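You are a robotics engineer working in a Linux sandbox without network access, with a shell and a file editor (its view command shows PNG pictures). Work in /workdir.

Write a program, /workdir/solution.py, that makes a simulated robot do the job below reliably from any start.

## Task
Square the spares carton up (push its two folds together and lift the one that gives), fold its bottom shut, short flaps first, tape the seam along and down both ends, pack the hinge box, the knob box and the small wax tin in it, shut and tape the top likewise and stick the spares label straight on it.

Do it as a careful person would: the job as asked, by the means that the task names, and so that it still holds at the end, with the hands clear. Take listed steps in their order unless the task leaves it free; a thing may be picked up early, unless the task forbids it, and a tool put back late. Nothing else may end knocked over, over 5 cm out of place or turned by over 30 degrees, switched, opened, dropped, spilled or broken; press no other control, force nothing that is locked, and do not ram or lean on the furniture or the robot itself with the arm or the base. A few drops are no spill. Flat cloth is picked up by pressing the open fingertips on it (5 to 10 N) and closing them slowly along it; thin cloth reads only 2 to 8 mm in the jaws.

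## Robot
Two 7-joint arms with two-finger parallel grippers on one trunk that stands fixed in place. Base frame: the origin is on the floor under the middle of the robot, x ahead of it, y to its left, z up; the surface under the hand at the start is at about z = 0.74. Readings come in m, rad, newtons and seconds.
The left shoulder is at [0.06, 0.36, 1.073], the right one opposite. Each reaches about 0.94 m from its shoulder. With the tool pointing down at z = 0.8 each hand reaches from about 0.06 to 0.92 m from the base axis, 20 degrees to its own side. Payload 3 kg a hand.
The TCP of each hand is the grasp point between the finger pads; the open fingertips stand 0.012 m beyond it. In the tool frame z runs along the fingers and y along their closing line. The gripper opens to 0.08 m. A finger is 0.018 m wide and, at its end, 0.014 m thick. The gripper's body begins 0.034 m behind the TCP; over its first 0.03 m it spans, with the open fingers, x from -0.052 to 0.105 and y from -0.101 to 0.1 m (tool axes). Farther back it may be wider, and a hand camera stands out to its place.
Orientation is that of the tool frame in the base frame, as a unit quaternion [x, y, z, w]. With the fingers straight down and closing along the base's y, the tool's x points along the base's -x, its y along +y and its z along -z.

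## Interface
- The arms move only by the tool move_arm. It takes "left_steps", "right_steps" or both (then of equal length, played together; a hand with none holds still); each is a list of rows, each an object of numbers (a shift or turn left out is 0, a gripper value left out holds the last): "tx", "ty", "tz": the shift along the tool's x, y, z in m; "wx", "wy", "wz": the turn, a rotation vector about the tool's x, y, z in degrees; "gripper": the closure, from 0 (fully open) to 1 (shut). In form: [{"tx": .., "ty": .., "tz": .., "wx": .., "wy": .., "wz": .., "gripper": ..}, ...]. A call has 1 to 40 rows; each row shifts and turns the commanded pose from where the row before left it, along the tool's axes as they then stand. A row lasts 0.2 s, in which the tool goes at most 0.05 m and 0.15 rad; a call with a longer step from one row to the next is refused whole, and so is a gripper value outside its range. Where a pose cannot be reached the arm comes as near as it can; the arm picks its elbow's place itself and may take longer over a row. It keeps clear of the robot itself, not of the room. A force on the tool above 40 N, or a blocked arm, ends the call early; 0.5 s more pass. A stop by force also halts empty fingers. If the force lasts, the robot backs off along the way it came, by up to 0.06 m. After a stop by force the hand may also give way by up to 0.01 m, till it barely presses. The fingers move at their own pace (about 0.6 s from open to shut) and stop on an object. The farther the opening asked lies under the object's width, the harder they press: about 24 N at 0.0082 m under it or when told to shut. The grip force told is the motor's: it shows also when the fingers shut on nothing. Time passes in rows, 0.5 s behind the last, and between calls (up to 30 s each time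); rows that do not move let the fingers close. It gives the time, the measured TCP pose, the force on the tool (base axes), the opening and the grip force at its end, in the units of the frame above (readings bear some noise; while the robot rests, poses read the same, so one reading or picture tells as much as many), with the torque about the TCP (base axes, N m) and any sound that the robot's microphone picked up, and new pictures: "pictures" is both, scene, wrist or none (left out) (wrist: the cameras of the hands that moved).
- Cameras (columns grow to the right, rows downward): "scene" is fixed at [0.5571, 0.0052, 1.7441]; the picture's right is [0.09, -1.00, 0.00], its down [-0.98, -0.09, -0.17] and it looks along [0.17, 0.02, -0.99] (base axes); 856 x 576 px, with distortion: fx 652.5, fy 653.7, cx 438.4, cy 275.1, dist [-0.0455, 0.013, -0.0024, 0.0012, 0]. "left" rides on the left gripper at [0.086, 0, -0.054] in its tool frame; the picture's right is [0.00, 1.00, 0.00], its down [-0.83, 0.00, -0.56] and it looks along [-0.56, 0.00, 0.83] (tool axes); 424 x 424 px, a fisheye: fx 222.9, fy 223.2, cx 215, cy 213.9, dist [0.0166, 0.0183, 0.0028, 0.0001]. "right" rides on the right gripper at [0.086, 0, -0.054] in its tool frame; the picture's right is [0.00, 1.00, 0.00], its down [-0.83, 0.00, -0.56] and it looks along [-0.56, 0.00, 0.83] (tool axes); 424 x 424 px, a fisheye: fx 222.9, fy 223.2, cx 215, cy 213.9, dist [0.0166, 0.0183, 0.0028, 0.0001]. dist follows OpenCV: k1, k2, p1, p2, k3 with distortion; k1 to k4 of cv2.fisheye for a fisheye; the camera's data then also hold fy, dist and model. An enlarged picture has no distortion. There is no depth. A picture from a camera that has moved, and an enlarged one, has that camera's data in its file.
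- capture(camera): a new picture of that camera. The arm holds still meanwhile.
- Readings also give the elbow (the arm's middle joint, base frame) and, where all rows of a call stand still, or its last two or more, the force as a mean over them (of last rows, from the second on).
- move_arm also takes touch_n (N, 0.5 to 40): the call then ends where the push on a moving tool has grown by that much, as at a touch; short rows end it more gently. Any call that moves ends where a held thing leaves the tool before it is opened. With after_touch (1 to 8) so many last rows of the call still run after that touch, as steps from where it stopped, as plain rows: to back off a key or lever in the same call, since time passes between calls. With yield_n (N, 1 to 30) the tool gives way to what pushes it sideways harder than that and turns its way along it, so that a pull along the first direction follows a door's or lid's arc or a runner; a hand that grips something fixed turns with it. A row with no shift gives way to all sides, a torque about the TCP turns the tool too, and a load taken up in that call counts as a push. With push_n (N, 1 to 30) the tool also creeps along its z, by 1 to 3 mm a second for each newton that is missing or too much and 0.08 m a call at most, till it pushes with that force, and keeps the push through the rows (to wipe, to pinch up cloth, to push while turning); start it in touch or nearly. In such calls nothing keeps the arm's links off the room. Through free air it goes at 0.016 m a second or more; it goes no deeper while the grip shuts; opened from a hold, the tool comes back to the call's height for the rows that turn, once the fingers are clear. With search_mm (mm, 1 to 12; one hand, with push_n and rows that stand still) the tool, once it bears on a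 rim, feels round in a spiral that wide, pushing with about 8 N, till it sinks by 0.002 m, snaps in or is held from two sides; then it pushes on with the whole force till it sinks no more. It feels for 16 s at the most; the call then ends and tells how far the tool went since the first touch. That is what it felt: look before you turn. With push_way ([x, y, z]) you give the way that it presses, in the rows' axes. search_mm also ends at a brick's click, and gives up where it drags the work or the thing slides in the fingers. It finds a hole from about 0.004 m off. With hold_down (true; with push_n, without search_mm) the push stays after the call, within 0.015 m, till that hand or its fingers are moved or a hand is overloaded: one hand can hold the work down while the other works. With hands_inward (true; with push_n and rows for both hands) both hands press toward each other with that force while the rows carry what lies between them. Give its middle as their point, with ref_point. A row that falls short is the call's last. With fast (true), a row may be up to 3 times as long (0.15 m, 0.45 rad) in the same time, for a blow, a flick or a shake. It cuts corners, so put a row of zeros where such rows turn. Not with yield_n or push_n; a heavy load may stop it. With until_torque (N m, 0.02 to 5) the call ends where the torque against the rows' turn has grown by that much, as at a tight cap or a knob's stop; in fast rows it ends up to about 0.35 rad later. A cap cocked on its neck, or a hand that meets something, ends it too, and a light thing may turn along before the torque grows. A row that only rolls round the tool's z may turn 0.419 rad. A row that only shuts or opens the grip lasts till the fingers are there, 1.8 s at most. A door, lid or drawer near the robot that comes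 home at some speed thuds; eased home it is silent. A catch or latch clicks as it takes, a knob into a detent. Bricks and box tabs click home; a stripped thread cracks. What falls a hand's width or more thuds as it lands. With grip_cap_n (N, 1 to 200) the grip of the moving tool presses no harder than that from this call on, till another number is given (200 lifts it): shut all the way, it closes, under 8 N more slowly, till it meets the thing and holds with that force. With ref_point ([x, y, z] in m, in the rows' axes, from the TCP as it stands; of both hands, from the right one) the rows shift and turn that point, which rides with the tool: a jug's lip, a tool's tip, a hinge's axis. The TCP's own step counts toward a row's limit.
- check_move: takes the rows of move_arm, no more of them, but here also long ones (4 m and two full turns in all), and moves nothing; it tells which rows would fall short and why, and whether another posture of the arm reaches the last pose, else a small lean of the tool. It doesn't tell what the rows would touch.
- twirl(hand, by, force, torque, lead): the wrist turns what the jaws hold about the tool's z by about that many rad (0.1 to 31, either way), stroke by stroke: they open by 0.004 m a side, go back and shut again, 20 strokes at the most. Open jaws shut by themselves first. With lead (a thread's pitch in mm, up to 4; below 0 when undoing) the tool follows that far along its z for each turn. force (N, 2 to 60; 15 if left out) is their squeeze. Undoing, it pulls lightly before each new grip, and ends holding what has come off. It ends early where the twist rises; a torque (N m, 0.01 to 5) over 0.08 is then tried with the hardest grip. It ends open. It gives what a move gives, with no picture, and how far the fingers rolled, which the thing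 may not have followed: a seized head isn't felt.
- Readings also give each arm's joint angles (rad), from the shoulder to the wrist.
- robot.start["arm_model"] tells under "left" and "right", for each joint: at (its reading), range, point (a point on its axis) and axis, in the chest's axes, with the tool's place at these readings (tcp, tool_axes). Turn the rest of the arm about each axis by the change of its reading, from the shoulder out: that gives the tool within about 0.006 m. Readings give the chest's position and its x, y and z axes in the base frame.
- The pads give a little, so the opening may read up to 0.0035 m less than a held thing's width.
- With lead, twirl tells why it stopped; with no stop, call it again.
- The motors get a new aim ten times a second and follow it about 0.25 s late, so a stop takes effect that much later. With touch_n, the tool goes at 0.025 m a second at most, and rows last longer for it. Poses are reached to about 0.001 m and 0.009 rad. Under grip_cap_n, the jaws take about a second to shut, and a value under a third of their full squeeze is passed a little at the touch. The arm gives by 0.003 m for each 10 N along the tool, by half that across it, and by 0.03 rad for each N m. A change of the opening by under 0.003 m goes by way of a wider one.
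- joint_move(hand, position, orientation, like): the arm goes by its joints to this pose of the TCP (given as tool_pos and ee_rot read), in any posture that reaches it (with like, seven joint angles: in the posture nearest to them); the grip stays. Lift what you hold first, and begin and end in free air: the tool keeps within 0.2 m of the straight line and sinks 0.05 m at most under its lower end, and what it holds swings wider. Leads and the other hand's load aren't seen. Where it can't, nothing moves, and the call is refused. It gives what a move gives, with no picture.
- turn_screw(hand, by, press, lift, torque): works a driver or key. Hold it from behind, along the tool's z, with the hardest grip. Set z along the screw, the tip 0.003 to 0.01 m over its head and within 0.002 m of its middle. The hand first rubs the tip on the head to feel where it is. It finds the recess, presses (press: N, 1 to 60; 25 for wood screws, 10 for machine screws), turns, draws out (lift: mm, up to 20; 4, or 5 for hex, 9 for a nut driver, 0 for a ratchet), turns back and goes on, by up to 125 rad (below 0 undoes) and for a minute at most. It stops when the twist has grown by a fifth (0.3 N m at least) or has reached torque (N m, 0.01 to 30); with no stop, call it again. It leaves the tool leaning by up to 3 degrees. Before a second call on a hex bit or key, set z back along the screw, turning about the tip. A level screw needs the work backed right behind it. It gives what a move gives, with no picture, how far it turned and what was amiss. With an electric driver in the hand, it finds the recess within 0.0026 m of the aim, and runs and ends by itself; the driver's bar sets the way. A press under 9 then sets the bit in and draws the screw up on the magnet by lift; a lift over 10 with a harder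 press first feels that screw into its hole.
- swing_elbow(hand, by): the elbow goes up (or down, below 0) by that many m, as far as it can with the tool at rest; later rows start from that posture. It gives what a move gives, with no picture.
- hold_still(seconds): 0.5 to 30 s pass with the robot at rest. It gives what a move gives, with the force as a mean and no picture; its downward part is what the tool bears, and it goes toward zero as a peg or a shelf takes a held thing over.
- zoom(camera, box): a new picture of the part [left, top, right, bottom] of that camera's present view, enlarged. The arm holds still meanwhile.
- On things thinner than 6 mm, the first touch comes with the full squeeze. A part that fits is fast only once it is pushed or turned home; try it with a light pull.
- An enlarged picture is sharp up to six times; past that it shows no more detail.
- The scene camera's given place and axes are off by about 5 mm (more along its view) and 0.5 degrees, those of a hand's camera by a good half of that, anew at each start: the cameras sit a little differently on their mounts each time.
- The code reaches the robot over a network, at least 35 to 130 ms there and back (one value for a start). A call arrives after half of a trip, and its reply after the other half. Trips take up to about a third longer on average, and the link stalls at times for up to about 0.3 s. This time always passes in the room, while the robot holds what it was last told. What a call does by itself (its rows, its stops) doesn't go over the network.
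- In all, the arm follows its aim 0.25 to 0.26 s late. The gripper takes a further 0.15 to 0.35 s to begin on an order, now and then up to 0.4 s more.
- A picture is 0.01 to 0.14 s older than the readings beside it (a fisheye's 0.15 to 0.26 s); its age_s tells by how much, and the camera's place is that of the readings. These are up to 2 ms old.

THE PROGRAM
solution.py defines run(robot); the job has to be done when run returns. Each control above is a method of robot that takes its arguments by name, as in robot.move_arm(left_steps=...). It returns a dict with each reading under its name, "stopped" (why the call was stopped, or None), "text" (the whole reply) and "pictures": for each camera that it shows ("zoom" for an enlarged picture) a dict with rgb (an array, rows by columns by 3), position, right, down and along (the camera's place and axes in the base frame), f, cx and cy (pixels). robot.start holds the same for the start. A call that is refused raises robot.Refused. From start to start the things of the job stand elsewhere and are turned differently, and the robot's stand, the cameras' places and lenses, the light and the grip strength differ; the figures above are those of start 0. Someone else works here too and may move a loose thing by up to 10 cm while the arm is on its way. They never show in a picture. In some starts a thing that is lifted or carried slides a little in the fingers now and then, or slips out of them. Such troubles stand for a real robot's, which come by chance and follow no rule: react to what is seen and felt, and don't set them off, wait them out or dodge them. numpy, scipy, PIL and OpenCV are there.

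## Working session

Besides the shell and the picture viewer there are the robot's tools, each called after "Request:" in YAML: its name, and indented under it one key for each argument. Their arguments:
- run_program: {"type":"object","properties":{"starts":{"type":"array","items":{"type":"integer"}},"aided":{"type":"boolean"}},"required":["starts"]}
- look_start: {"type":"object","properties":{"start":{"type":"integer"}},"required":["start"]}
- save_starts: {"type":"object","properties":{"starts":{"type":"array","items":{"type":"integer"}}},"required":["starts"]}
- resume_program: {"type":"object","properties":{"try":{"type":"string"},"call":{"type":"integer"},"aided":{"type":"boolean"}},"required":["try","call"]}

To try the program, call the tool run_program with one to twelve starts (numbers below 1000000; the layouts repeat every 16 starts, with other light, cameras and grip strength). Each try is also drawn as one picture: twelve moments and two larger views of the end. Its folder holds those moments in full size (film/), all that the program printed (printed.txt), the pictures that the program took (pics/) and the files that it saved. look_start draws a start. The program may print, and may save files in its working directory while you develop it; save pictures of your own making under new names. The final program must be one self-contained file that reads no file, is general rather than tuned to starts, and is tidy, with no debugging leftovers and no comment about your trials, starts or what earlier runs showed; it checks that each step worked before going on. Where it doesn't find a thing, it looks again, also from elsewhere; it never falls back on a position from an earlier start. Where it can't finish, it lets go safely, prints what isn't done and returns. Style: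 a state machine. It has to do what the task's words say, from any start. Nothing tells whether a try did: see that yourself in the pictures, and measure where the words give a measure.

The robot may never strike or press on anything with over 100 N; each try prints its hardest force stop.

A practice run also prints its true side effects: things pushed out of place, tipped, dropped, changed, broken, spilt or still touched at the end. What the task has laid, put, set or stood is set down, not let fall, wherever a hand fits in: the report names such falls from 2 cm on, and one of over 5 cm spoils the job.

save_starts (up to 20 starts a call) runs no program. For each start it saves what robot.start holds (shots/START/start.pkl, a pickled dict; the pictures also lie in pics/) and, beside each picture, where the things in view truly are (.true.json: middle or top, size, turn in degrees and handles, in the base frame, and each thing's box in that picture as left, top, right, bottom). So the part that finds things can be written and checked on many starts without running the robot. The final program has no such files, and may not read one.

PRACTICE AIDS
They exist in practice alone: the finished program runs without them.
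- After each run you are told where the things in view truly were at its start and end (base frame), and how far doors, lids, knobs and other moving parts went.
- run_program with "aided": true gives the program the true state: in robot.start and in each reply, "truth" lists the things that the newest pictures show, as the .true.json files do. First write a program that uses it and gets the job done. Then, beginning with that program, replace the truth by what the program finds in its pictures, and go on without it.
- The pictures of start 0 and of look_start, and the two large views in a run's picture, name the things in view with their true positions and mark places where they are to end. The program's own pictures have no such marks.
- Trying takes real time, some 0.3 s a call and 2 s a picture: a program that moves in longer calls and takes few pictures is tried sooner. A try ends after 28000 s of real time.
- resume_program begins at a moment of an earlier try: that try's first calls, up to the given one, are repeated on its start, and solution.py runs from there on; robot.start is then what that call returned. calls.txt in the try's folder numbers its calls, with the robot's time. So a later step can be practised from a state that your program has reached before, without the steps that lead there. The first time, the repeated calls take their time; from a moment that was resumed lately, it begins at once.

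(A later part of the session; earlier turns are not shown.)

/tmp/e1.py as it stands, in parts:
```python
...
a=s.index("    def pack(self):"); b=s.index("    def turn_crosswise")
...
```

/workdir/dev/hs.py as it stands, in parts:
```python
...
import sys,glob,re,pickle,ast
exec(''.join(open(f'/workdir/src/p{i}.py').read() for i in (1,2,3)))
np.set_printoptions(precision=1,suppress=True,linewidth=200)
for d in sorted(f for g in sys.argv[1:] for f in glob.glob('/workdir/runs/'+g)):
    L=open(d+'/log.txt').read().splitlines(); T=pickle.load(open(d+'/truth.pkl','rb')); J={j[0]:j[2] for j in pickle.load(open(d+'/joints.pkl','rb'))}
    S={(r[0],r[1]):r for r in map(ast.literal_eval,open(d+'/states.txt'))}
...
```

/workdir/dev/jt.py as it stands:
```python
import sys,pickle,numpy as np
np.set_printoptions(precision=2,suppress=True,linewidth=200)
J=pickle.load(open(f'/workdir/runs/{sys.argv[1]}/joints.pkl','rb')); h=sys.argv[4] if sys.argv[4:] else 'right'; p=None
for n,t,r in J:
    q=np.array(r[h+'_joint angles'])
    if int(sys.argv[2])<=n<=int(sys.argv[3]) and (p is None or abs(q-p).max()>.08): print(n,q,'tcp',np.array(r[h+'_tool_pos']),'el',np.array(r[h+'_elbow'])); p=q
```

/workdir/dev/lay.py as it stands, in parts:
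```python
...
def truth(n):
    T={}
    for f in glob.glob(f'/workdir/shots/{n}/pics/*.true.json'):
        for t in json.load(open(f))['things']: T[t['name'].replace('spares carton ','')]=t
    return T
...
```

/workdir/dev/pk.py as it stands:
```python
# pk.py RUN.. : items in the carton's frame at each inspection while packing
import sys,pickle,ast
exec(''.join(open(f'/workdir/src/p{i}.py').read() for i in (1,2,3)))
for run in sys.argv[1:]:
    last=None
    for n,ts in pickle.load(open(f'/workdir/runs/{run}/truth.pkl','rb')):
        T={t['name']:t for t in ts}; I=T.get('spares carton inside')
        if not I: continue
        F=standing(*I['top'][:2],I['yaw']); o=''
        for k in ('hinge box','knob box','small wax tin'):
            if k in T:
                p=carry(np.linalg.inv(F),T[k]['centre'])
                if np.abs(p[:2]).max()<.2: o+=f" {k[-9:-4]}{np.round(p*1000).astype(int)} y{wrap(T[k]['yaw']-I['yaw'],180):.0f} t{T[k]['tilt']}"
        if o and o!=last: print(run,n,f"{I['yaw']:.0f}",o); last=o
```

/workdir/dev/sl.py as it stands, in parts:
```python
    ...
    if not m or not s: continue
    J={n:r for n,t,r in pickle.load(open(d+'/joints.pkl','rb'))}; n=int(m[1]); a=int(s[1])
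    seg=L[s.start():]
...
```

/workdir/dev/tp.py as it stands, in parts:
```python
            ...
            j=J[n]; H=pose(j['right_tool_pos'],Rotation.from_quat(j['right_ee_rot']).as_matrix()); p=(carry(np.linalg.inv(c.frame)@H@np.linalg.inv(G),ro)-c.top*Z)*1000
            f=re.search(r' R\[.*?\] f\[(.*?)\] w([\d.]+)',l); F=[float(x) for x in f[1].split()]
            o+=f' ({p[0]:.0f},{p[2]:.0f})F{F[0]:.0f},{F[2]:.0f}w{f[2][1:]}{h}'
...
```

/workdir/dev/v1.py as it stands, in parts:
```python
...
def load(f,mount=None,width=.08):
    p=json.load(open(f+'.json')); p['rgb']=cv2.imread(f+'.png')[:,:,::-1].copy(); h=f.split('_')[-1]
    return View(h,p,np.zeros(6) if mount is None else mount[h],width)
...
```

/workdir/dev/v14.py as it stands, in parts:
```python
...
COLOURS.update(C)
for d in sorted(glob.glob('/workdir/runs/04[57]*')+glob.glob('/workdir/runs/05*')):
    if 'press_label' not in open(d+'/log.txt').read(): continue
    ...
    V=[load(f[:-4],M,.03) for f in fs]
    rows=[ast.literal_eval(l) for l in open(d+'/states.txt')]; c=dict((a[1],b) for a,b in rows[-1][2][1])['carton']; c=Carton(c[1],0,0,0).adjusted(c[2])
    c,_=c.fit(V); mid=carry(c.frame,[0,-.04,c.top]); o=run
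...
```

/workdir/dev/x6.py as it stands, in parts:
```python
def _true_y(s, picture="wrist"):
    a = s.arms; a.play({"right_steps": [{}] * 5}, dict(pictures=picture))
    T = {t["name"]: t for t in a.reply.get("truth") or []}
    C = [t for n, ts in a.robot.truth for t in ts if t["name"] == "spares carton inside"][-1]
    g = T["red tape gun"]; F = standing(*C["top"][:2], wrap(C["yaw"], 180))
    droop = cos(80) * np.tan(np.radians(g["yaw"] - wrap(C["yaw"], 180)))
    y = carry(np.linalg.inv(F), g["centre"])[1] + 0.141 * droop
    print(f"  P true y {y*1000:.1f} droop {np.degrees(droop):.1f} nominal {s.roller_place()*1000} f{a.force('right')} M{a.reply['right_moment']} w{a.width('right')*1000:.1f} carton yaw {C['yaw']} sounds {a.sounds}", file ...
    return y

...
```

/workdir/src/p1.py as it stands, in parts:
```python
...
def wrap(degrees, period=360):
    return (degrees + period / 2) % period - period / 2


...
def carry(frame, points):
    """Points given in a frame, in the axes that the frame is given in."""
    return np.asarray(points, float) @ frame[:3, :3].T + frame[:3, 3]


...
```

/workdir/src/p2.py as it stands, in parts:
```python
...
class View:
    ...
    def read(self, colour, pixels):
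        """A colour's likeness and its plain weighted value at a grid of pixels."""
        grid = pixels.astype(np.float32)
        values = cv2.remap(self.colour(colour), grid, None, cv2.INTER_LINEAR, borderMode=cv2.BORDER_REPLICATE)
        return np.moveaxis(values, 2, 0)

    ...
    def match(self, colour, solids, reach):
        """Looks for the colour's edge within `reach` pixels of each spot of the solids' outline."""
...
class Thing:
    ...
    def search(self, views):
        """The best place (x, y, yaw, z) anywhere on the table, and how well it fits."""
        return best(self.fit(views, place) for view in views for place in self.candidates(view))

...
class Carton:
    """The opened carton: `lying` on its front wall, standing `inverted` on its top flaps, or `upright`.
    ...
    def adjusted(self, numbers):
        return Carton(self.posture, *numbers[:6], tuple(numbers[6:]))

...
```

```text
truly, at the end (base frame, m): spares carton middle [0.646, -0.078, 0.792], turned -180.0 degrees; spares label middle [0.636, -0.036, 0.845], turned -89.0 degrees; red tape gun middle [0.631, -0.366, 0.769], turned 87.0 degrees; spares carton front top flap middle [0.645, -0.037, 0.843], turned to 90.2 degrees (shut 90.0, open 0.0); spares carton right top flap middle [0.57, 0.005, 0.839], turned to 89.9 degrees (shut 90.0, open 0.0); spares carton right wall middle [0.53, 0.003, 0.792], turned to 87.6 degrees (shut 90.0, open 0.0); spares carton back top flap middle [0.638, 0.045, 0.843], turned to 90.1 degrees (shut 90.0, open 0.0); spares carton back wall middle [0.638, 0.086, 0.792], turned to 92.4 degrees (shut 90.0, open 0.0); label feeder middle [0.841, -0.3, 0.777], turned -90.0 degrees
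truly, parts that move: spares carton left bottom flap turns from 90 (shut) to 0 (open) degrees: 0 at the start, 0 to 127.1 on the way, 89.7 at the end; spares carton back bottom flap turns from 90 (shut) to 0 (open) degrees: 0 at the start, -61.2 to 90.3 on the way, 90 at the end; spares carton right bottom flap turns from 90 (shut) to 0 (open) degrees: -0 at the start, -0 to 126.3 on the way, 89.7 at the end; spares carton left wall turns from 90 (shut) to 0 (open) degrees: 2 at the start, 2 to 135 on the way, 87.6 at the end; spares carton front bottom flap turns from 90 (shut) to 0 (open) degrees: 0 at the start, -10.9 to 90.3 on the way, 90 at the end; spares carton left top flap turns from 90 (shut) to 0 (open) degrees: 0 at the start, -1.4 to 126.5 on the way, 89.9 at the end; spares carton back wall turns from 90 (shut) to 0 (open) degrees: 178 at the start, 45 to 178 on the way, 92.4 at the end; spares carton right wall turns from 90 (shut) to 0 (open) degrees: 2 at the start, 2 to 135 on the way, 87.6 at the end
fetch_gun: the arm stopped in row 7 (right hand): the held thing left the tool; the commanded pose is now the measured one
fetch_gun: the tape gun slipped out
while letting go: the arm stopped in row 1 (right hand): the held thing left the tool; the commanded pose is now the measured one
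pack: the arm stopped in row 8 (left hand): the held thing left the tool; the commanded pose is now the measured one
The carton is packed, shut and labelled.

start 285: the program ran to its end; ended at 604 s after 263 calls; force stops 0; side effects: sp carton is still touched; sp carton back is still touched; sp carton back top is still touched; sp carton front top is still touched; sp carton right top is still touched; picture: runs/051_start285/film.png
truly, at the start (base frame, m): spares carton middle [0.715, 0.018, 0.742], turned -80.0 degrees; hinge box middle [0.905, 0.263, 0.755], turned 88.0 degrees; spares carton inside top [0.671, 0.01, 0.823], turned -80.0 degrees; knob box middle [0.677, 0.206, 0.758], turned 35.0 degrees; small wax tin middle [0.604, 0.35, 0.757], turned -154.0 degrees; spares label middle [0.812, -0.402, 0.815], turned -99.0 degrees; spares carton back bottom flap middle [0.654, -0.155, 0.751], turned to 0.0 degrees (shut 90.0, open 0.0); spares carton right bottom flap middle [0.663, -0.184, 0.745], turned to -0.0 degrees (shut 90.0, open 0.0); spares carton left wall middle [0.709, 0.048, 0.748], turned to 2.0 degrees (shut 90.0, open 0.0); spares carton left bottom flap middle [0.623, 0.032, 0.748], turned to 0.0 degrees (shut 90.0, open 0.0); spares carton back wall middle [0.743, -0.139, 0.751], turned to 178.0 degrees (shut 90.0, open 0.0); spares carton front bottom flap middle [0.625, 0.002, 0.742], turned to 0.0 degrees (shut 90.0, open 0.0); spares carton right wall middle [0.749, -0.169, 0.745], turned to 2.0 degrees (shut 90.0, open 0.0); red tape gun middle [0.663, -0.483, 0.769], turned 89.0 degrees; spares carton left top flap middle [0.795, 0.064, 0.748], turned to 0.0 degrees (shut 90.0, open 0.0); spares carton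 front top flap middle [0.805, 0.035, 0.742], turned to 0.0 degrees (shut 90.0, open 0.0)
truly, at the end (base frame, m): spares carton middle [0.551, 0.062, 1.168], turned -112.0 degrees; hinge box middle [0.497, 0.027, 1.079], turned 146.0 degrees; spares carton inside top [0.517, 0.115, 1.099], turned -112.0 degrees; knob box middle [0.695, 0.255, 0.758], turned 40.0 degrees; small wax tin middle [0.604, 0.35, 0.757], turned -154.0 degrees; spares label middle [0.812, -0.402, 0.815], turned -99.0 degrees; spares carton right bottom flap middle [0.494, 0.055, 1.062], turned to 89.7 degrees (shut 90.0, open 0.0); spares carton front bottom flap middle [0.551, 0.094, 1.112], turned to 89.6 degrees (shut 90.0, open 0.0); spares carton right wall middle [0.453, 0.011, 1.08], turned to 87.8 degrees (shut 90.0, open 0.0); spares carton back bottom flap middle [0.489, 0.133, 1.074], turned to 89.3 degrees (shut 90.0, open 0.0); spares carton right top flap middle [0.4, -0.01, 1.146], turned to -4.4 degrees (shut 90.0, open 0.0); spares carton back wall middle [0.429, 0.144, 1.097], turned to 92.2 degrees (shut 90.0, open 0.0); spares carton front top flap middle [0.497, 0.042, 1.24], turned to -1.2 degrees (shut 90.0, open 0.0); spares carton left bottom flap middle [0.542, 0.17, 1.13], turned to 89.7 degrees (shut 90.0, open 0.0)
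truly, parts that move: spares carton back bottom flap turns from 90 (shut) to 0 (open) degrees: 0 at the start, -62.8 to 90.3 on the way, 89.3 at the end; spares carton right bottom flap turns from 90 (shut) to 0 (open) degrees: -0 at the start, -0 to 124.8 on the way, 89.7 at the end; spares carton left wall turns from 90 (shut) to 0 (open) degrees: 2 at the start, 2 to 135 on the way, 87.8 at the end; spares carton left bottom flap turns from 90 (shut) to 0 (open) degrees: 0 at the start, 0 to 127.9 on the way, 89.7 at the end; spares carton back wall turns from 90 (shut) to 0 (open) degrees: 178 at the start, 45 to 178 on the way, 92.2 at the end; spares carton front bottom flap turns from 90 (shut) to 0 (open) degrees: 0 at the start, -7.8 to 90.3 on the way, 89.6 at the end; spares carton right wall turns from 90 (shut) to 0 (open) degrees: 2 at the start, 2 to 135 on the way, 87.8 at the end; spares carton left top flap turns from 90 (shut) to 0 (open) degrees: 0 at the start, -7.4 to 0 on the way, -5.3 at the end
make_room: the carton is not as it should be
take_stock: the carton is not as it should be
take_stock: the carton is not as it should be
take_stock: the carton is not as it should be
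take_stock: the carton is not as it should be
take_stock: the carton is not as it should be
Not done: pack the carton, fold the top shut, tape the top, stick the label on.

start 287: the program ran to its end; ended at 687 s after 281 calls; force stops 0; side effects: none; picture: runs/051_start287/film.png
truly, at the start (base frame, m): hinge box middle [0.73, 0.247, 0.755], turned 7.0 degrees; spares carton inside top [0.64, -0.056, 0.823], turned -108.0 degrees; knob box middle [0.79, 0.15, 0.758], turned -137.0 degrees; small wax tin middle [0.868, 0.044, 0.757], turned 0.0 degrees; spares label middle [0.875, -0.364, 0.815], turned -91.0 degrees; spares carton back wall middle [0.633, -0.222, 0.751], turned to 178.0 degrees (shut 90.0, open 0.0); spares carton right wall middle [0.624, -0.251, 0.745], turned to 2.0 degrees (shut 90.0, open 0.0); spares carton back top flap middle [0.72, -0.25, 0.751], turned to 0.0 degrees (shut 90.0, open 0.0); spares carton right top flap middle [0.707, -0.277, 0.745], turned to -0.0 degrees (shut 90.0, open 0.0); spares carton back bottom flap middle [0.546, -0.194, 0.751], turned to 0.0 degrees (shut 90.0, open 0.0); spares carton right bottom flap middle [0.541, -0.224, 0.745], turned to -0.0 degrees (shut 90.0, open 0.0); spares carton front top flap middle [0.769, -0.098, 0.742], turned to 0.0 degrees (shut 90.0, open 0.0); spares carton left wall middle [0.692, -0.041, 0.748], turned to 2.0 degrees (shut 90.0, open 0.0); spares carton front bottom flap middle [0.595, -0.042, 0.742], turned to 0.0 degrees (shut 90.0, open 0.0); spares carton left top flap middle [0.775, -0.068, 0.748], turned to 0.0 degrees (shut 90.0, open 0.0); spares carton left bottom flap middle [0.608, -0.014, 0.748], turned to 0.0 degrees (shut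 90.0, open 0.0)
truly, at the end (base frame, m): spares carton middle [0.591, -0.181, 0.871], turned -23.0 degrees; hinge box middle [0.73, 0.247, 0.755], turned 7.0 degrees; knob box middle [0.819, 0.357, 0.758], turned -122.0 degrees; small wax tin middle [0.596, 0.26, 0.757], turned 11.0 degrees; spares label middle [0.875, -0.364, 0.815], turned -91.0 degrees; spares carton back bottom flap middle [0.645, -0.062, 0.947], turned to 52.8 degrees (shut 90.0, open 0.0); spares carton front bottom flap middle [0.604, -0.151, 0.947], turned to 52.8 degrees (shut 90.0, open 0.0); spares carton left bottom flap middle [0.558, -0.079, 0.92], turned to 88.2 degrees (shut 90.0, open 0.0); spares carton right bottom flap middle [0.69, -0.134, 0.92], turned to 88.2 degrees (shut 90.0, open 0.0); spares carton back wall middle [0.658, -0.032, 0.871], turned to 91.2 degrees (shut 90.0, open 0.0); spares carton left wall middle [0.521, -0.063, 0.871], turned to 88.8 degrees (shut 90.0, open 0.0); spares carton right wall middle [0.727, -0.15, 0.871], turned to 88.8 degrees (shut 90.0, open 0.0); spares carton back top flap middle [0.657, -0.032, 0.78], turned to 0.9 degrees (shut 90.0, open 0.0); spares carton left top flap middle [0.521, -0.063, 0.784], turned to -1.0 degrees (shut 90.0, open 0.0); red tape gun middle [0.729, -0.511, 0.769], turned 100.0 degrees; spares carton front top flap middle [0.591, -0.18, 0.78], turned to 1.3 degrees (shut 90.0, open 0.0)
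truly, parts that move: spares carton back wall turns from 90 (shut) to 0 (open) degrees: 178 at the start, 45 to 178 on the way, 91.2 at the end; spares carton right wall turns from 90 (shut) to 0 (open) degrees: 2 at the start, 2 to 135 on the way, 88.8 at the end; spares carton back top flap turns from 90 (shut) to 0 (open) degrees: 0 at the start, -3.3 to 4.2 on the way, 0.9 at the end; spares carton right top flap turns from 90 (shut) to 0 (open) degrees: -0 at the start, -0 to 1 on the way, 0.8 at the end; spares carton back bottom flap turns from 90 (shut) to 0 (open) degrees: 0 at the start, -60 to 90.3 on the way, 52.8 at the end; spares carton right bottom flap turns from 90 (shut) to 0 (open) degrees: -0 at the start, -0 to 127.4 on the way, 88.2 at the end; spares carton front top flap turns from 90 (shut) to 0 (open) degrees: 0 at the start, -0.3 to 4.3 on the way, 1.3 at the end; spares carton left wall turns from 90 (shut) to 0 (open) degrees: 2 at the start, 2 to 135 on the way, 88.8 at the end
tape_far_end: the tape did not run
tape_far_end: the tape did not run
tape_far_end: the tape did not run
tape_far_end: the tape did not run
tape_far_end: the tape did not run
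Not done: tape the bottom, pack the carton, fold the top shut, tape the top, stick the label on.

start 288: the program ran to its end; ended at 931 s after 385 calls; force stops 0; side effects: none; picture: runs/051_start288/film.png
truly, at the start (base frame, m): hinge box middle [0.613, 0.335, 0.755], turned 121.0 degrees; spares carton inside top [0.677, 0.153, 0.823], turned -107.0 degrees; knob box middle [0.754, 0.341, 0.758], turned 162.0 degrees; small wax tin middle [0.837, -0.102, 0.757], turned 72.0 degrees; spares label middle [0.828, -0.288, 0.815], turned -80.0 degrees; spares carton left bottom flap middle [0.645, 0.195, 0.748], turned to 0.0 degrees (shut 90.0, open 0.0); spares carton front bottom flap middle [0.632, 0.167, 0.742], turned to 0.0 degrees (shut 90.0, open 0.0); spares carton left wall middle [0.728, 0.169, 0.748], turned to 2.0 degrees (shut 90.0, open 0.0); spares carton back bottom flap middle [0.586, 0.014, 0.751], turned to 0.0 degrees (shut 90.0, open 0.0); spares carton left top flap middle [0.812, 0.144, 0.748], turned to 0.0 degrees (shut 90.0, open 0.0)
truly, at the end (base frame, m): spares carton middle [0.641, -0.039, 0.792], turned -180.0 degrees; spares label middle [0.642, 0.005, 0.845], turned -89.0 degrees; red tape gun middle [0.64, -0.335, 0.769], turned 94.0 degrees; spares carton front top flap middle [0.641, 0.002, 0.843], turned to 90.2 degrees (shut 90.0, open 0.0); spares carton right top flap middle [0.567, 0.044, 0.839], turned to 89.9 degrees (shut 90.0, open 0.0); spares carton left top flap middle [0.709, 0.041, 0.839], turned to 89.9 degrees (shut 90.0, open 0.0); spares carton right wall middle [0.526, 0.043, 0.792], turned to 87.6 degrees (shut 90.0, open 0.0); spares carton back top flap middle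 [0.635, 0.084, 0.843], turned to 90.0 degrees (shut 90.0, open 0.0); spares carton back wall middle [0.635, 0.124, 0.792], turned to 92.4 degrees (shut 90.0, open 0.0); label feeder middle [0.854, -0.284, 0.777], turned -80.0 degrees
truly, parts that move: spares carton left bottom flap turns from 90 (shut) to 0 (open) degrees: 0 at the start, 0 to 127.6 on the way, 89.7 at the end; spares carton front bottom flap turns from 90 (shut) to 0 (open) degrees: 0 at the start, -8.6 to 90.3 on the way, 90 at the end; spares carton left wall turns from 90 (shut) to 0 (open) degrees: 2 at the start, 2 to 135 on the way, 87.6 at the end; spares carton back bottom flap turns from 90 (shut) to 0 (open) degrees: 0 at the start, -62.4 to 90.3 on the way, 90 at the end; spares carton left top flap turns from 90 (shut) to 0 (open) degrees: 0 at the start, -1.4 to 124.8 on the way, 89.9 at the end; spares carton right wall turns from 90 (shut) to 0 (open) degrees: 2 at the start, 2 to 135 on the way, 87.6 at the end; spares carton back top flap turns from 90 (shut) to 0 (open) degrees: 0 at the start, -59.2 to 90.3 on the way, 90 at the end; spares carton back wall turns from 90 (shut) to 0 (open) degrees: 178 at the start, 45 to 178 on the way, 92.4 at the end
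clear_space: the arm stopped in row 7 (left hand): the held thing left the tool; the commanded pose is now the measured one
The carton is packed, shut and labelled.

start 290: the program ran to its end; ended at 853 s after 342 calls; force stops 0; side effects: none; picture: runs/051_start290/film.png
truly, at the start (base frame, m): spares carton middle [0.637, 0.246, 0.742], turned -79.0 degrees; hinge box middle [0.819, 0.532, 0.755], turned 165.0 degrees; spares carton inside top [0.593, 0.238, 0.823], turned -79.0 degrees; knob box middle [0.64, 0.465, 0.758], turned 95.0 degrees; small wax tin middle [0.909, 0.137, 0.757], turned 179.0 degrees; spares label middle [0.787, -0.238, 0.815], turned -95.0 degrees; spares carton back bottom flap middle [0.576, 0.072, 0.751], turned to 0.0 degrees (shut 90.0, open 0.0); spares carton right bottom flap middle [0.586, 0.043, 0.745], turned to -0.0 degrees (shut 90.0, open 0.0); spares carton back wall middle [0.666, 0.089, 0.751], turned to 178.0 degrees (shut 90.0, open 0.0); spares carton right wall middle [0.672, 0.059, 0.745], turned to 2.0 degrees (shut 90.0, open 0.0); spares carton front bottom flap middle [0.547, 0.229, 0.742], turned to 0.0 degrees (shut 90.0, open 0.0); spares carton left bottom flap middle [0.545, 0.26, 0.748], turned to 0.0 degrees (shut 90.0, open 0.0); spares carton left wall middle [0.631, 0.276, 0.748], turned to 2.0 degrees (shut 90.0, open 0.0); spares carton right top flap middle [0.758, 0.076, 0.745], turned to -0.0 degrees (shut 90.0, open 0.0); spares carton back top flap middle [0.756, 0.106, 0.751], turned to 0.0 degrees (shut 90.0, open 0.0); spares carton left top flap middle [0.717, 0.292, 0.748], turned to 0.0 degrees (shut 90.0, open 0.0)
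truly, at the end (base frame, m): spares carton middle [0.645, -0.019, 0.792], turned 180.0 degrees; spares label middle [0.639, 0.024, 0.845], turned -91.0 degrees; red tape gun middle [0.646, -0.316, 0.769], turned 97.0 degrees; spares carton front top flap middle [0.646, 0.022, 0.843], turned to 90.2 degrees (shut 90.0, open 0.0); spares carton right top flap middle [0.571, 0.065, 0.839], turned to 89.9 degrees (shut 90.0, open 0.0); spares carton left top flap middle [0.714, 0.061, 0.839], turned to 89.9 degrees (shut 90.0, open 0.0); spares carton right wall middle [0.531, 0.064, 0.792], turned to 87.6 degrees (shut 90.0, open 0.0); label feeder middle [0.812, -0.24, 0.777], turned -95.0 degrees; spares carton back top flap middle [0.64, 0.104, 0.843], turned to 90.1 degrees (shut 90.0, open 0.0); spares carton back wall middle [0.64, 0.145, 0.792], turned to 92.4 degrees (shut 90.0, open 0.0); spares carton front bottom flap middle [0.646, 0.022, 0.742], turned to 90.0 degrees (shut 90.0, open 0.0)
truly, parts that move: spares carton back bottom flap turns from 90 (shut) to 0 (open) degrees: 0 at the start, -63 to 90.3 on the way, 90 at the end; spares carton right bottom flap turns from 90 (shut) to 0 (open) degrees: -0 at the start, -0 to 127.6 on the way, 89.7 at the end; spares carton back wall turns from 90 (shut) to 0 (open) degrees: 178 at the start, 45 to 178 on the way, 92.4 at the end; spares carton right wall turns from 90 (shut) to 0 (open) degrees: 2 at the start, 2 to 135 on the way, 87.6 at the end; spares carton front bottom flap turns from 90 (shut) to 0 (open) degrees: 0 at the start, -8.7 to 90.3 on the way, 90 at the end; spares carton left bottom flap turns from 90 (shut) to 0 (open) degrees: 0 at the start, 0 to 127.2 on the way, 89.7 at the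 end; spares carton left wall turns from 90 (shut) to 0 (open) degrees: 2 at the start, 2 to 135 on the way, 87.6 at the end; spares carton right top flap turns from 90 (shut) to 0 (open) degrees: -0 at the start, -0 to 128.7 on the way, 89.9 at the end
The carton is packed, shut and labelled.

start 293: the program ran to its end; ended at 987 s after 394 calls; force stops 0; side effects: none; picture: runs/051_start293/film.png
truly, at the start (base frame, m): spares carton middle [0.691, 0.095, 0.742], turned -83.0 degrees; hinge box middle [0.897, 0.145, 0.755], turned -113.0 degrees; spares carton inside top [0.647, 0.089, 0.823], turned -83.0 degrees; knob box middle [0.699, 0.306, 0.758], turned 179.0 degrees; small wax tin middle [0.914, 0.37, 0.757], turned 154.0 degrees; spares label middle [0.84, -0.263, 0.815], turned -113.0 degrees; spares carton back bottom flap middle [0.62, -0.076, 0.751], turned to 0.0 degrees (shut 90.0, open 0.0); spares carton back wall middle [0.711, -0.064, 0.751], turned to 178.0 degrees (shut 90.0, open 0.0); red tape gun middle [0.65, -0.374, 0.769], turned 78.0 degrees; spares carton left bottom flap middle [0.601, 0.113, 0.748], turned to 0.0 degrees (shut 90.0, open 0.0); spares carton front bottom flap middle [0.6, 0.083, 0.742], turned to 0.0 degrees (shut 90.0, open 0.0); spares carton back top flap middle [0.802, -0.053, 0.751], turned to 0.0 degrees (shut 90.0, open 0.0); spares carton left wall middle [0.687, 0.124, 0.748], turned to 2.0 degrees (shut 90.0, open 0.0); label feeder middle [0.864, -0.273, 0.777], turned -113.0 degrees
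truly, at the end (base frame, m): spares carton middle [0.643, -0.09, 0.792], turned 177.0 degrees; spares label middle [0.645, -0.05, 0.845], turned -93.0 degrees; red tape gun middle [0.646, -0.372, 0.769], turned 80.0 degrees; spares carton front top flap middle [0.645, -0.049, 0.843], turned to 90.2 degrees (shut 90.0, open 0.0); spares carton right top flap middle [0.573, -0.003, 0.839], turned to 89.9 degrees (shut 90.0, open 0.0); spares carton left top flap middle [0.715, -0.014, 0.839], turned to 89.9 degrees (shut 90.0, open 0.0); spares carton right wall middle [0.532, -0.002, 0.792], turned to 87.6 degrees (shut 90.0, open 0.0); spares carton back top flap middle [0.643, 0.033, 0.843], turned to 90.1 degrees (shut 90.0, open 0.0); spares carton back wall middle [0.645, 0.074, 0.792], turned to 92.4 degrees (shut 90.0, open 0.0)
truly, parts that move: spares carton back bottom flap turns from 90 (shut) to 0 (open) degrees: 0 at the start, -62.5 to 90.3 on the way, 90 at the end; spares carton back wall turns from 90 (shut) to 0 (open) degrees: 178 at the start, 45 to 178 on the way, 92.4 at the end; spares carton left bottom flap turns from 90 (shut) to 0 (open) degrees: 0 at the start, 0 to 126.7 on the way, 89.7 at the end; spares carton front bottom flap turns from 90 (shut) to 0 (open) degrees: 0 at the start, -11.1 to 90.3 on the way, 90 at the end; spares carton back top flap turns from 90 (shut) to 0 (open) degrees: 0 at the start, -62.3 to 90.3 on the way, 90.1 at the end; spares carton left wall turns from 90 (shut) to 0 (open) degrees: 2 at the start, 2 to 135 on the way, 87.6 at the end; spares carton left top flap turns from 90 (shut) to 0 (open) degrees: 0 at the start, -1.4 to 128.1 on the way, 89.9 at the end; spares carton front top flap turns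 from 90 (shut) to 0 (open) degrees: 0 at the start, -9.3 to 90.3 on the way, 90.2 at the end
tape_far_end: the tape did not run
The carton is packed, shut and labelled.
```

```bash
cd /workdir
for r in 273 287 293; do python3 dev/tp.py 051_start$r | cut -c1-200; grep -h "STATE fetch_gun" runs/051_start$r/log.txt | head -1; done; N=$(grep -m1 "STATE hold_shut" runs/051_start273/log.txt | awk '{print $5}'); python3 dev/lg.py 051_start273 $((N-2)) $((N+26)) | cut -c1-150 | sed 's/<logged:[0-9]*//; s/\[left_still.*//'
```

```text
#1 @153 inv x0.644 droop3.2 dz-0.3: (139,-47)F1,-4w1.9 (124,-47)F1,-4w1.9 (119,-38)F3,-4w2.2 (105,22)F-1,-4w1.8 (105,54)F0,-4w1.8 (152,98)F-1,-4w1.8
#2 @188 inv x0.639 droop0.0 dz0.0: (140,-47)F0,-3w2.1 (128,-47)F2,-3w2.1 (121,-38)F3,-4w2.5 (108,22)F0,-4w2.2 (110,56)F0,-4w2.2 (209,105)F-0,-5w2.2
#3 @223 inv x0.637 droop0.0 dz0.0: (141,-48)F1,-4w1.9 (129,-47)F3,-4w1.9 (124,-39)F4,-5w2.2 (111,24)F0,-5w2.1 (112,54)F0,-4w2.1 (217,107)F-1,-4w2.1
#4 @259 inv x0.629 droop3.7 dz-0.8: (141,-47)F-0,-4w2.0 (126,-47)F3,-5w2.0 (122,-38)F4,-4w2.4 (110,23)F0,-5w1.9 (108,55)F-0,-4w1.9 (250,96)F-0,-3w1.9
#5 @295 inv x0.624 droop0.0 dz0.0: (140,-49)F0,-4w2.0 (128,-49)F2,-3w2.0 (124,-40)F3,-4w2.3 (110,22)F0,-5w2.0 (110,55)F-0,-5w2.0 (275,107)F0,-4w2.0
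STATE fetch_gun after call 142 t336 inverted
#1 @125 inv x0.645 droop1.4 dz3.5: (140,-47)F1,-4w2.0 (126,-46)F-0,-4w2.0 (121,-40)F4,-4w2.1 (107,21)F-1,-4w2.0 (108,55)F0,-5w2.0 (146,98)F-0,-5w2.0
#2 @160 inv x0.642 droop2.4 dz3.8: (140,-48)F1,-4w1.8 (125,-47)F1,-5w1.8 (122,-38)F4,-4w2.1 (109,22)F-1,-5w1.9 (109,55)F-0,-4w1.9 (187,94)F0,-5w1.9
#3 @196 inv x0.639 droop0.0 dz0.0: (140,-47)F-1,-4w1.9 (127,-46)F1,-3w1.9 (123,-39)F3,-6w1.9 (110,23)F-0,-4w1.9 (109,54)F-0,-4w1.9 (208,106)F0,-3w1.9
#4 @232 inv x0.636 droop9.4 dz1.6: (138,-48)F-1,-5w2.0 (125,-47)F1,-4w2.0 (119,-40)F3,-4w2.4r (106,22)F-1,-4w2.1 (106,55)F-0,-4w2.1 (222,73)F0,-4w2.1S
#5 @268 inv x0.629 droop4.1 dz4.3: (141,-48)F0,-4w1.9 (125,-48)F2,-5w1.9 (121,-38)F3,-5w2.3 (107,23)F0,-4w2.2 (107,55)F-0,-4w2.2 (268,87)F1,-3w2.2
STATE fetch_gun after call 114 t273 inverted
#1 @136 inv x0.640 droop0.6 dz2.0: (140,-48)F1,-5w2.0 (125,-48)F1,-4w2.0 (121,-39)F4,-5w2.2r (106,22)F1,-4w2.1r (107,11)F-0,-2w2.1r (62,11)F1,3w2.1r L16.8 (-92,6)F-0,-1w2.6rrrr (-139,-9)F-0,-4w1.8r (-
#2 @289 upr x0.644 droop0.0 dz2.3: (141,-46)F0,-3w1.9 (125,-46)F-0,-4w1.9 (121,-39)F4,-5w2.1r (108,22)F-1,-4w2.2 (107,56)F-0,-4w2.2 (136,184)F-0,-4w2.2S
#3 @324 upr x0.647 droop0.4 dz2.5: (140,-48)F0,-4w1.9 (125,-47)F1,-5w1.9 (120,-40)F4,-4w2.5r (105,22)F0,-3w2.1r (106,12)F-0,1w2.1r (64,12)F1,7w2.1r L16.1 (-94,4)F1,2w2.9rrrr (-139,-8)F-0,-5w2.2r (-126
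STATE fetch_gun after call 125 t301 inverted
133 t318 fold_back_flap:1253 L[.647 .039 1.027] f[-.3 .3 .3] w40.1 R[.639 -.136 .995] f[.2 -.2 -.7] w64.2
134 t321 views<inspect:833<fold_back_flap:1255 L[.555 .108 1.175] f[-.3 1.8 0.] w40.1 R[.555 -.196 1.175] f[-.2 .5 .3] w64.2
fit shaded card [.644 -.049 -2.33 89.193 54.248 43.644 85.277 83.883] score .75 from [.642 -.043 -2.333]
fit shaded card [.644 -.049 -2.345 89.053 54.325 -16.624 84.09 83.458] score .60 from [.642 -.043 -2.333]
fit shaded card [.644 -.049 -2.327 89.186 54.253 43.643 85.286 83.892] score .75 from [.644 -.049 -2.33]
fit shaded card [.644 -.049 -2.346 89.039 54.333 -16.616 84.084 83.438] score .60 from [.644 -.049 -2.33]
STATE hold_shut after call 135 t322 inverted
136 t326 hold_shut:1270 L[.614 -.047 1.004] f[-.3 -.7 -.4] w79.7
137 t327 hold_shut:1272 L[.614 -.049 .988] f[-.4 -.7 -.5] w73.1
138 t329 hold_shut:1272 L[.613 -.048 .977] f[-.5 -.5 2.3] w57.3
139 t330 hold_shut:1272 L[.613 -.047 .966] f[-.2 .2 3.1] w42.1
140 t332 hold_shut:1272 L[.613 -.048 .951] f[1.5 .4 6.1] w30.4
141 t334 hold_down:1279<hold_shut:1273 L[.613 -.048 .938] f[1.5 1.3 7.7] w30.1
142 t336 push:261<hold_down:1280<hold_shut:1273 L[.613 -.048 .938] f[.7 .5 17.] w30.2 
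STATE fetch_gun after call 142 t336 inverted
143 t340 views<close_in:822<pick_up:891 R[.664 -.577 .89] f[1.3 .2 -1.2] w79.9 
fit red [.668 -.533 65.073 .74] score .83 from [.666 -.535 65.102]
145 t343 pick_up:893<fetch_gun:1349 R[.667 -.57 .803] f[.3 -.2 .6] w44.3 
146 t345 pick_up:894<fetch_gun:1349 R[.668 -.573 .768] f[-.3 -.8 .3] w44.3 
147 t346 grip<pick_up:896<fetch_gun:1349 R[.668 -.573 .769] f[.2 .2 2.9] w21.9 g21 
148 t348 pick_up:901<fetch_gun:1349 R[.668 -.573 .829] f[.1 .5 -4.] w21.9 
149 t357 fetch_gun:1351 R[.769 -.101 1.142] f[.7 -.6 -4.5] w21.9 
150 t358 fetch_gun:1351 R[.793 -.056 1.144] f[-.8 .2 -3.6] w21.9 
151 t359 views<fetch_gun:1353 R[.791 -.054 1.144] f[0. -.4 -4.3] w21.9 g21 
fit red [3.178 -0. -.001 .216] score .46 from [0. 0. 0.]
153 t362 fetch_gun:1354 R[.785 -.055 1.057] f[.8 .5 -3.8] w21.9 
STATE tape_far_end after call 153 t362 inverted
154 t367 push:261<meet:1306<tape_far_end:1359 R[.77 -.054 1.057] f[.6 -.1 -3.5] w21.9 
155 t369 tape_far_end:1360 R[.763 -.054 1.066] f[2.8 -.8 -3.6] w22.2 
156 t372 roll:1313<tape_far_end:1362 R[.753 -.053 1.126] f[-.9 -.1 -4.3] w21.8 
SETBACK tape_far_end: Setback('the tape did not run')
157 t374 put_gun_back:1332<let_go:758 R[.752 -.053 1.158] f[.1 .2 -4.] w21.8 
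158 t376 put_gun_back:1333<let_go:758 L[.614 -.011 1.045] f[-.5 -.2 .4] w31.0
159 t382 put_gun_back:1334<let_go:758 R[.6 -.473 1.03] f[-.6 -.5 -3.7] w21.8
160 t386 set_down:918<put_gun_back:1336<let_go:758 R[.669 -.573 .792] f[.2 .8 -4.8] w21.8
161 t388 feel:251<set_down:919<put_gun_back:1336 R[.67 -.575 .769] f[-.1 .1 -1.6] w21.8 TOUCH 3 (
```

```bash
cd /workdir; cat > dev/fw.py <<'E'
# fw.py GLOB : far wall pass: grip, forces, widths, heard
import sys,glob,re,pickle,ast
exec(''.join(open(f'/workdir/src/p{i}.py').read() for i in (1,2,3)))
for d in sorted(f for g in sys.argv[1:] for f in glob.glob('/workdir/runs/'+g)):
    L={int(m[1]):l for l in open(d+'/log.txt') if (m:=re.match(r'  (\d+) t',l))}; TR=pickle.load(open(d+'/truth.pkl','rb')); J={n:r for n,t,r in pickle.load(open(d+'/joints.pkl','rb'))}
    for r in map(ast.literal_eval,open(d+'/states.txt')):
        if r[1]!='tape_far_end': continue
        D=dict((a[1],b) for a,b in r[2][1]); c=D['carton']; c=Carton(c[1],0,0,0).adjusted(c[2]); n=r[0]
        g=[re.search(r' g(\d+)',L[k]) for k in range(n-8,n)]; g=[x[1] for x in g if x][-1]
        F=lambda k:[float(x) for x in re.search(r' R\[.*?\] f\[(.*?)\]',L[k])[1].split()]
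        def tr(k,ts):
            T={t['name'].replace('spares carton ',''):t for t in ts}
            if 'inside' not in T: return ''
            i=T['inside']; p=carry(np.linalg.inv(c.frame),i['top'])*1000
            return f"{k-n}:({p[0]:.0f},{p[1]:.0f},{wrap(i['yaw']-c.yaw,180):.1f})"
        before=[tr(k,ts) for k,ts in TR if n-20<k<=n and tr(k,ts)]; after=[tr(k,ts) for k,ts in TR if k>n and tr(k,ts)]
        print(d[-12:-9],d[-3:],c.posture[:3],f'y{c.y:.2f} yaw{c.yaw:.0f} g{g} F{F(n+1)[0]:.1f} {F(n+2)[0]:.1f}',*['r' if 'rip' in L[k] else '-' for k in (n+2,n+3)],'M',np.round(J[n+2]['right_moment'],2),*before[:1],*before[-1:],*after[:1])
E
python3 dev/fw.py '05[01]*'
```

```text
050 256 inv y0.04 yaw-1 g20 F2.2 4.3 r r M [-0.06 -0.55 -0.04] -18:(-2,2,-0.4) -1:(-2,-5,0.6) 25:(-1,-3,0.6)
050 256 upr y0.04 yaw-0 g21 F1.0 3.5 r r M [ 0.04 -0.56  0.06] -18:(4,-0,0.4) -1:(4,-0,0.4) 23:(4,-0,0.4)
050 258 inv y0.06 yaw1 g31 F1.8 4.6 r r M [-0.01 -0.76 -0.08] 24:(-2,-2,0.2)
050 258 upr y0.06 yaw0 g31 F1.2 4.1 r r M [-0.01 -0.65  0.07] -18:(3,-1,-0.5) -1:(3,-1,-0.5) 24:(4,-1,-0.5)
050 261 inv y0.00 yaw-1 g30 F2.8 6.0 r r M [-0.06 -0.74 -0.05] -18:(-3,-0,0.1) -1:(-3,-6,0.1) 24:(-2,-4,1.1)
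050 261 upr y0.01 yaw0 g30 F0.2 5.5 r r M [ 0.01 -0.75  0.07] -18:(3,-1,-0.1) -1:(3,-1,-0.1) 24:(4,-1,-0.1)
050 263 inv y0.02 yaw-2 g35 F0.6 6.2 r r M [-0.03 -0.89 -0.05] -18:(-3,4,0.5) -1:(-3,-4,0.5) 24:(-2,-3,1.5)
050 263 upr y0.02 yaw0 g35 F1.2 6.0 r r M [ 0.03 -0.9   0.07] -18:(2,2,-0.1) -1:(2,1,-0.1) 24:(4,1,-0.1)
050 264 inv y-0.05 yaw-1 g32 F0.5 5.1 r r M [-0.05 -0.79 -0.06] 24:(-3,-4,1.4)
050 264 upr y-0.05 yaw0 g33 F1.3 5.2 r r M [ 0.06 -0.8   0.08] -18:(2,-1,-0.5) -1:(2,-1,-0.5) 24:(3,-1,-0.5)
050 267 inv y-0.05 yaw-1 g38 F0.7 6.5 r r M [-0.05 -0.99 -0.08] -18:(-3,3,0.4) -1:(-3,-4,1.4) 24:(-1,-3,1.4)
050 267 inv y-0.05 yaw-1 g39 F0.1 4.9 r r M [-0.04 -0.93 -0.05] -19:(-4,2,0.9) -1:(-4,1,0.9) 24:(-3,2,0.9)
050 267 upr y-0.05 yaw0 g39 F0.5 4.8 r r M [ 0.07 -0.88  0.08] -18:(3,1,-0.1) -1:(3,1,-0.1) 24:(4,1,-0.1)
050 270 inv y0.04 yaw-0 g41 F2.4 5.5 r r M [-0.07 -0.86 -0.05] -18:(-2,4,0.3) -1:(-3,-3,1.3) 24:(-2,-3,1.3)
050 270 upr y0.04 yaw0 g41 F0.9 5.9 r r M [ 0.05 -1.01  0.08] -18:(3,1,-0.2) -1:(3,1,-0.2) 24:(4,1,-0.2)
051 273 inv y-0.05 yaw-2 g21 F0.6 2.8 - - M [-0.04 -0.37 -0.05] -18:(-4,3,0.3) -1:(-4,-2,1.3) 15:(-6,-18,-6.7)
051 273 inv y-0.07 yaw-10 g21 F1.6 2.8 - - M [-0.19 -0.4  -0.15] -18:(-3,3,0.6) -1:(-2,2,0.6) 15:(-4,1,-0.4)
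051 273 inv y-0.07 yaw-10 g21 F2.7 4.2 - - M [-0.19 -0.42 -0.26] -18:(-3,2,0.3) -1:(-2,1,0.3) 15:(-8,-9,-3.7)
051 273 inv y-0.08 yaw-15 g21 F2.6 3.7 - - M [-0.15 -0.49 -0.07] -19:(-1,1,0.6) -1:(-1,2,0.6) 15:(-5,-5,-2.4)
051 273 inv y-0.09 yaw-18 g21 F1.8 3.1 - - M [-0.22 -0.35 -0.19] -19:(-1,1,0.7) -1:(-1,1,0.7)
051 275 inv y-0.04 yaw-2 g33 F2.1 6.2 r r M [-0.08 -0.82 -0.08] -18:(-1,1,0.8) -1:(-2,-3,0.8) 24:(-1,-2,0.8)
051 275 upr y-0.05 yaw-0 g33 F1.4 5.8 r r M [-0.04 -0.8   0.08] -18:(3,1,0.3) -1:(3,0,0.3) 24:(4,0,0.3)
051 276 inv y0.00 yaw-1 g31 F2.0 4.9 r r M [-0.09 -0.8  -0.06] -18:(-3,0,0.7) -1:(-4,-4,0.7) 24:(-3,-4,0.7)
051 276 upr y0.00 yaw-0 g31 F1.8 4.4 r r M [-0.01 -0.74  0.08] -18:(4,1,0.2) -1:(4,1,0.2) 23:(4,1,0.2)
051 278 inv y0.00 yaw-1 g23 F1.1 5.2 r r M [ 0.02 -0.7  -0.06] -18:(-3,2,0.3) -1:(-3,-3,1.3) 24:(-2,-2,1.3)
051 278 upr y-0.00 yaw1 g24 F1.7 3.4 r r M [ 0.03 -0.69  0.1 ] -18:(5,-0,-0.7) -1:(6,-0,-0.7) 24:(6,-0,-0.7)
051 281 inv y0.01 yaw-1 g33 F0.0 5.0 r r M [-0.06 -0.85 -0.07] -18:(-3,-1,0.3) -1:(-4,-6,1.3) 24:(-3,-5,1.3)
051 281 upr y0.00 yaw-0 g33 F1.4 5.6 r r M [-0.01 -0.83  0.09] -18:(3,-1,0.4) -1:(3,-1,0.4) 26:(4,-1,0.4)
051 282 inv y-0.04 yaw1 g38 F1.2 5.8 r r M [-0.07 -1.   -0.09] -18:(-0,0,-0.0) -1:(-0,-7,-0.0) 24:(1,-5,-0.0)
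051 282 upr y-0.05 yaw1 g38 F0.5 5.6 r r M [ 0.07 -1.05  0.08] -18:(5,-0,0.1) -1:(5,-1,0.1) 24:(6,-1,0.1)
051 284 inv y0.00 yaw1 g33 F1.4 6.3 r r M [-0.08 -0.88 -0.1 ] -18:(-3,-2,-0.0) -1:(-3,-3,-0.0) 24:(-2,-3,-0.0)
051 284 upr y0.00 yaw1 g33 F0.9 4.7 r r M [ 0.09 -0.84  0.09] -18:(3,0,-0.0) -1:(3,-1,-0.0) 24:(3,-1,-0.0)
051 285 inv y-0.05 yaw-0 g39 F1.2 5.9 r r M [-0.04 -0.96 -0.08] -18:(-2,2,-0.6) -1:(-2,-5,0.4) 24:(-0,-5,0.4)
051 287 inv y-0.05 yaw-2 g21 F-0.5 3.5 - - M [-0.04 -0.53 -0.03] 15:(-4,-17,-5.3)
051 287 inv y-0.08 yaw-8 g22 F1.3 4.3 - - M [-0.1  -0.49 -0.05] 15:(-3,-3,-2.5)
051 287 inv y-0.08 yaw-10 g22 F1.2 3.4 - - M [-0.2  -0.51 -0.19] -19:(-2,4,0.3) -1:(-2,4,0.3) 15:(-4,-1,-1.7)
051 287 inv y-0.09 yaw-13 g22 F1.0 3.1 r - M [-0.16 -0.51 -0.06] -19:(-2,4,0.5) -1:(-2,2,0.5) 15:(-3,-16,-7.5)
051 287 inv y-0.10 yaw-20 g22 F2.0 3.2 - - M [-0.21 -0.43 -0.04] -19:(-2,3,0.2) -1:(-2,3,0.2)
051 288 inv y0.04 yaw0 g22 F1.2 4.2 r r M [-0.04 -0.46 -0.06] -18:(-3,2,-0.4) -1:(-3,-4,0.6) 25:(-1,-3,0.6)
051 288 upr y0.05 yaw1 g22 F2.0 4.0 r r M [ 0.03 -0.54  0.07] -18:(4,-1,-0.6) -1:(4,-1,-0.6) 23:(4,-1,-0.6)
051 290 inv y0.07 yaw-0 g38 F1.9 5.3 r r M [-0.06 -0.99 -0.1 ] 24:(-1,-5,0.4)
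051 290 upr y0.07 yaw-1 g38 F2.0 5.8 r r M [ 0.05 -0.94  0.1 ] -18:(3,-1,-0.3) -1:(3,-1,-0.3) 24:(4,-1,-0.3)
051 293 inv y-0.01 yaw-1 g23 F1.2 3.6 r r M [-0.06 -0.52 -0.09] -18:(-4,5,-0.1) -1:(-4,-2,0.9) 24:(-3,-2,0.9)
051 293 upr y-0.00 yaw-0 g23 F-0.5 4.4 r - M [ 0.08 -0.59  0.04] -18:(2,1,0.4) -1:(2,1,0.4) 15:(6,-5,-2.6)
051 293 upr y-0.01 yaw-3 g23 F1.1 4.2 r r M [ 0.03 -0.64  0.03] -18:(3,1,0.0) -1:(3,1,0.0) 23:(3,1,0.0)
```

```bash
cd /workdir; N=$(grep -m1 "STATE pack" runs/051_start285/log.txt | awk '{print $5}'); python3 dev/lg.py 051_start285 $((N+6)) $((N+30)) | cut -c1-170 | sed 's/<logged:[0-9]*//' | grep -v "^fit"; python3 dev/jt.py 051_start285 $((N+8)) $((N+20)) left; python3 dev/pk.py 051_start285 | head -4
```

```text
173 t431 grip<pick_up L[.822 .306 .767] f[0. -.1 .4] w48.0 g39
174 t433 pick_up L[.821 .306 .827] f[-1.3 .1 -2.] w48.0
175 t439 pack:1438 L[.613 -.074 .94] f[-.4 -.5 -.4] w48.0
176 t446 feel L[.612 -.074 .787] f[.1 .5 -.7] w48.0 TOUCH 6 (
177 t447 feel L[.613 -.075 .785] f[1.2 .7 1.2] w48.0 g39
178 t448 grip<release L[.612 -.076 .784] f[1. -1.8 1.8] w64.0
179 t450 leave_carton L[.642 -.076 .949] f[-.6 .2 -2.6] w64.0
STATE make_room after call 179 t450 upright
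180 t451 views<look_inside:854<look_inside:1705 L[.642 -.076 .949] f[.6 -.6 -2.9] w64.0
INSIDE {} truth {'hinge box': ([-25, -24, 159], 33)}
182 t456 shove:1473<make_room:1456 L[.656 -.078 .818] f[2.8 .1 10.3] w.1
183 t457 feel:251<shove:1474<make_room:1456 L[.656 -.078 .814] f[.5 .2 -3.] w.1 TOUCH 1 (
184 t458 feel:251<shove:1474<make_room:1456 L[.656 -.078 .813] f[1. -.4 -.6] w.1 TOUCH 1 (
185 t460 push:261<shove:1475<make_room:1456 L[.657 -.078 .813] f[1.3 -.3 4.6] w.1
186 t463 shove:1476<make_room:1456 L[.631 -.076 .812] f[2. .3 3.2] w.1
187 t465 leave_carton:1448<shove:1481<make_room:1456 L[.642 -.076 .949] f[-.3 -.1 -2.2] w.1
188 t466 views<look_inside:854<look_inside:1705 L[.641 -.076 .948] f[-1.2 -.3 -2.8] w.1 g29
INSIDE {} truth {'hinge box': ([-9, -23, 168], 40)}
190 t470 shove:1473<make_room:1456 L[.652 -.075 .814] f[.7 .6 5.9] w.1
191 t471 feel:251<shove:1474<make_room:1456 L[.652 -.075 .813] f[-.6 -.2 -.5] w.1 TOUCH 1 (
192 t472 feel:251<shove:1474<make_room:1456 L[.652 -.075 .813] f[.3 .7 .2] w.1 TOUCH 1 (
193 t474 push:261<shove:1475<make_room:1456 L[.652 -.075 .812] f[-.2 .7 5.3] w.1
194 t476 shove:1476<make_room:1456 L[.631 -.075 .81] f[1.4 .8 2.1] w.1
195 t479 leave_carton:1448<shove:1481<make_room:1456 L[.641 -.074 .948] f[.9 -.2 -1.8] w.1
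196 t480 views<look_inside:854<look_inside:1705 L[.641 -.074 .948] f[-.4 .7 -1.9] w.1 g29
INSIDE {} truth {'hinge box': ([-10, -20, 169], 39)}

175 [ 0.57  0.94  0.04  0.92  0.21  1.66 -1.01] tcp [ 0.61 -0.07  0.94] el [0.31 0.19 1.19]
176 [ 0.57  1.15  0.06  0.95  0.2   1.43 -1.05] tcp [ 0.61 -0.07  0.79] el [0.33 0.18 1.13]
179 [ 0.66  0.68 -0.03  1.39  0.03  1.07 -0.96] tcp [ 0.64 -0.08  0.95] el [0.27 0.2  1.27]
182 [ 0.7   0.88 -0.07  1.42  0.    0.78 -0.94] tcp [ 0.66 -0.08  0.82] el [0.29 0.17 1.21]
186 [ 0.64  0.89 -0.    1.37  0.06  0.95 -0.98] tcp [ 0.63 -0.08  0.81] el [0.3  0.18 1.21]
187 [ 0.65  0.68 -0.01  1.39  0.01  1.07 -0.95] tcp [ 0.64 -0.08  0.95] el [0.27 0.2  1.27]
051_start285 2 -80  knob[-192   40   18] y-65 t0
051_start285 181 180  hinge[ 82  25 159] y-89 t33
051_start285 189 179  hinge[ 78  26 168] y-88 t40
051_start285 197 179  hinge[ 78  26 169] y-88 t39
```

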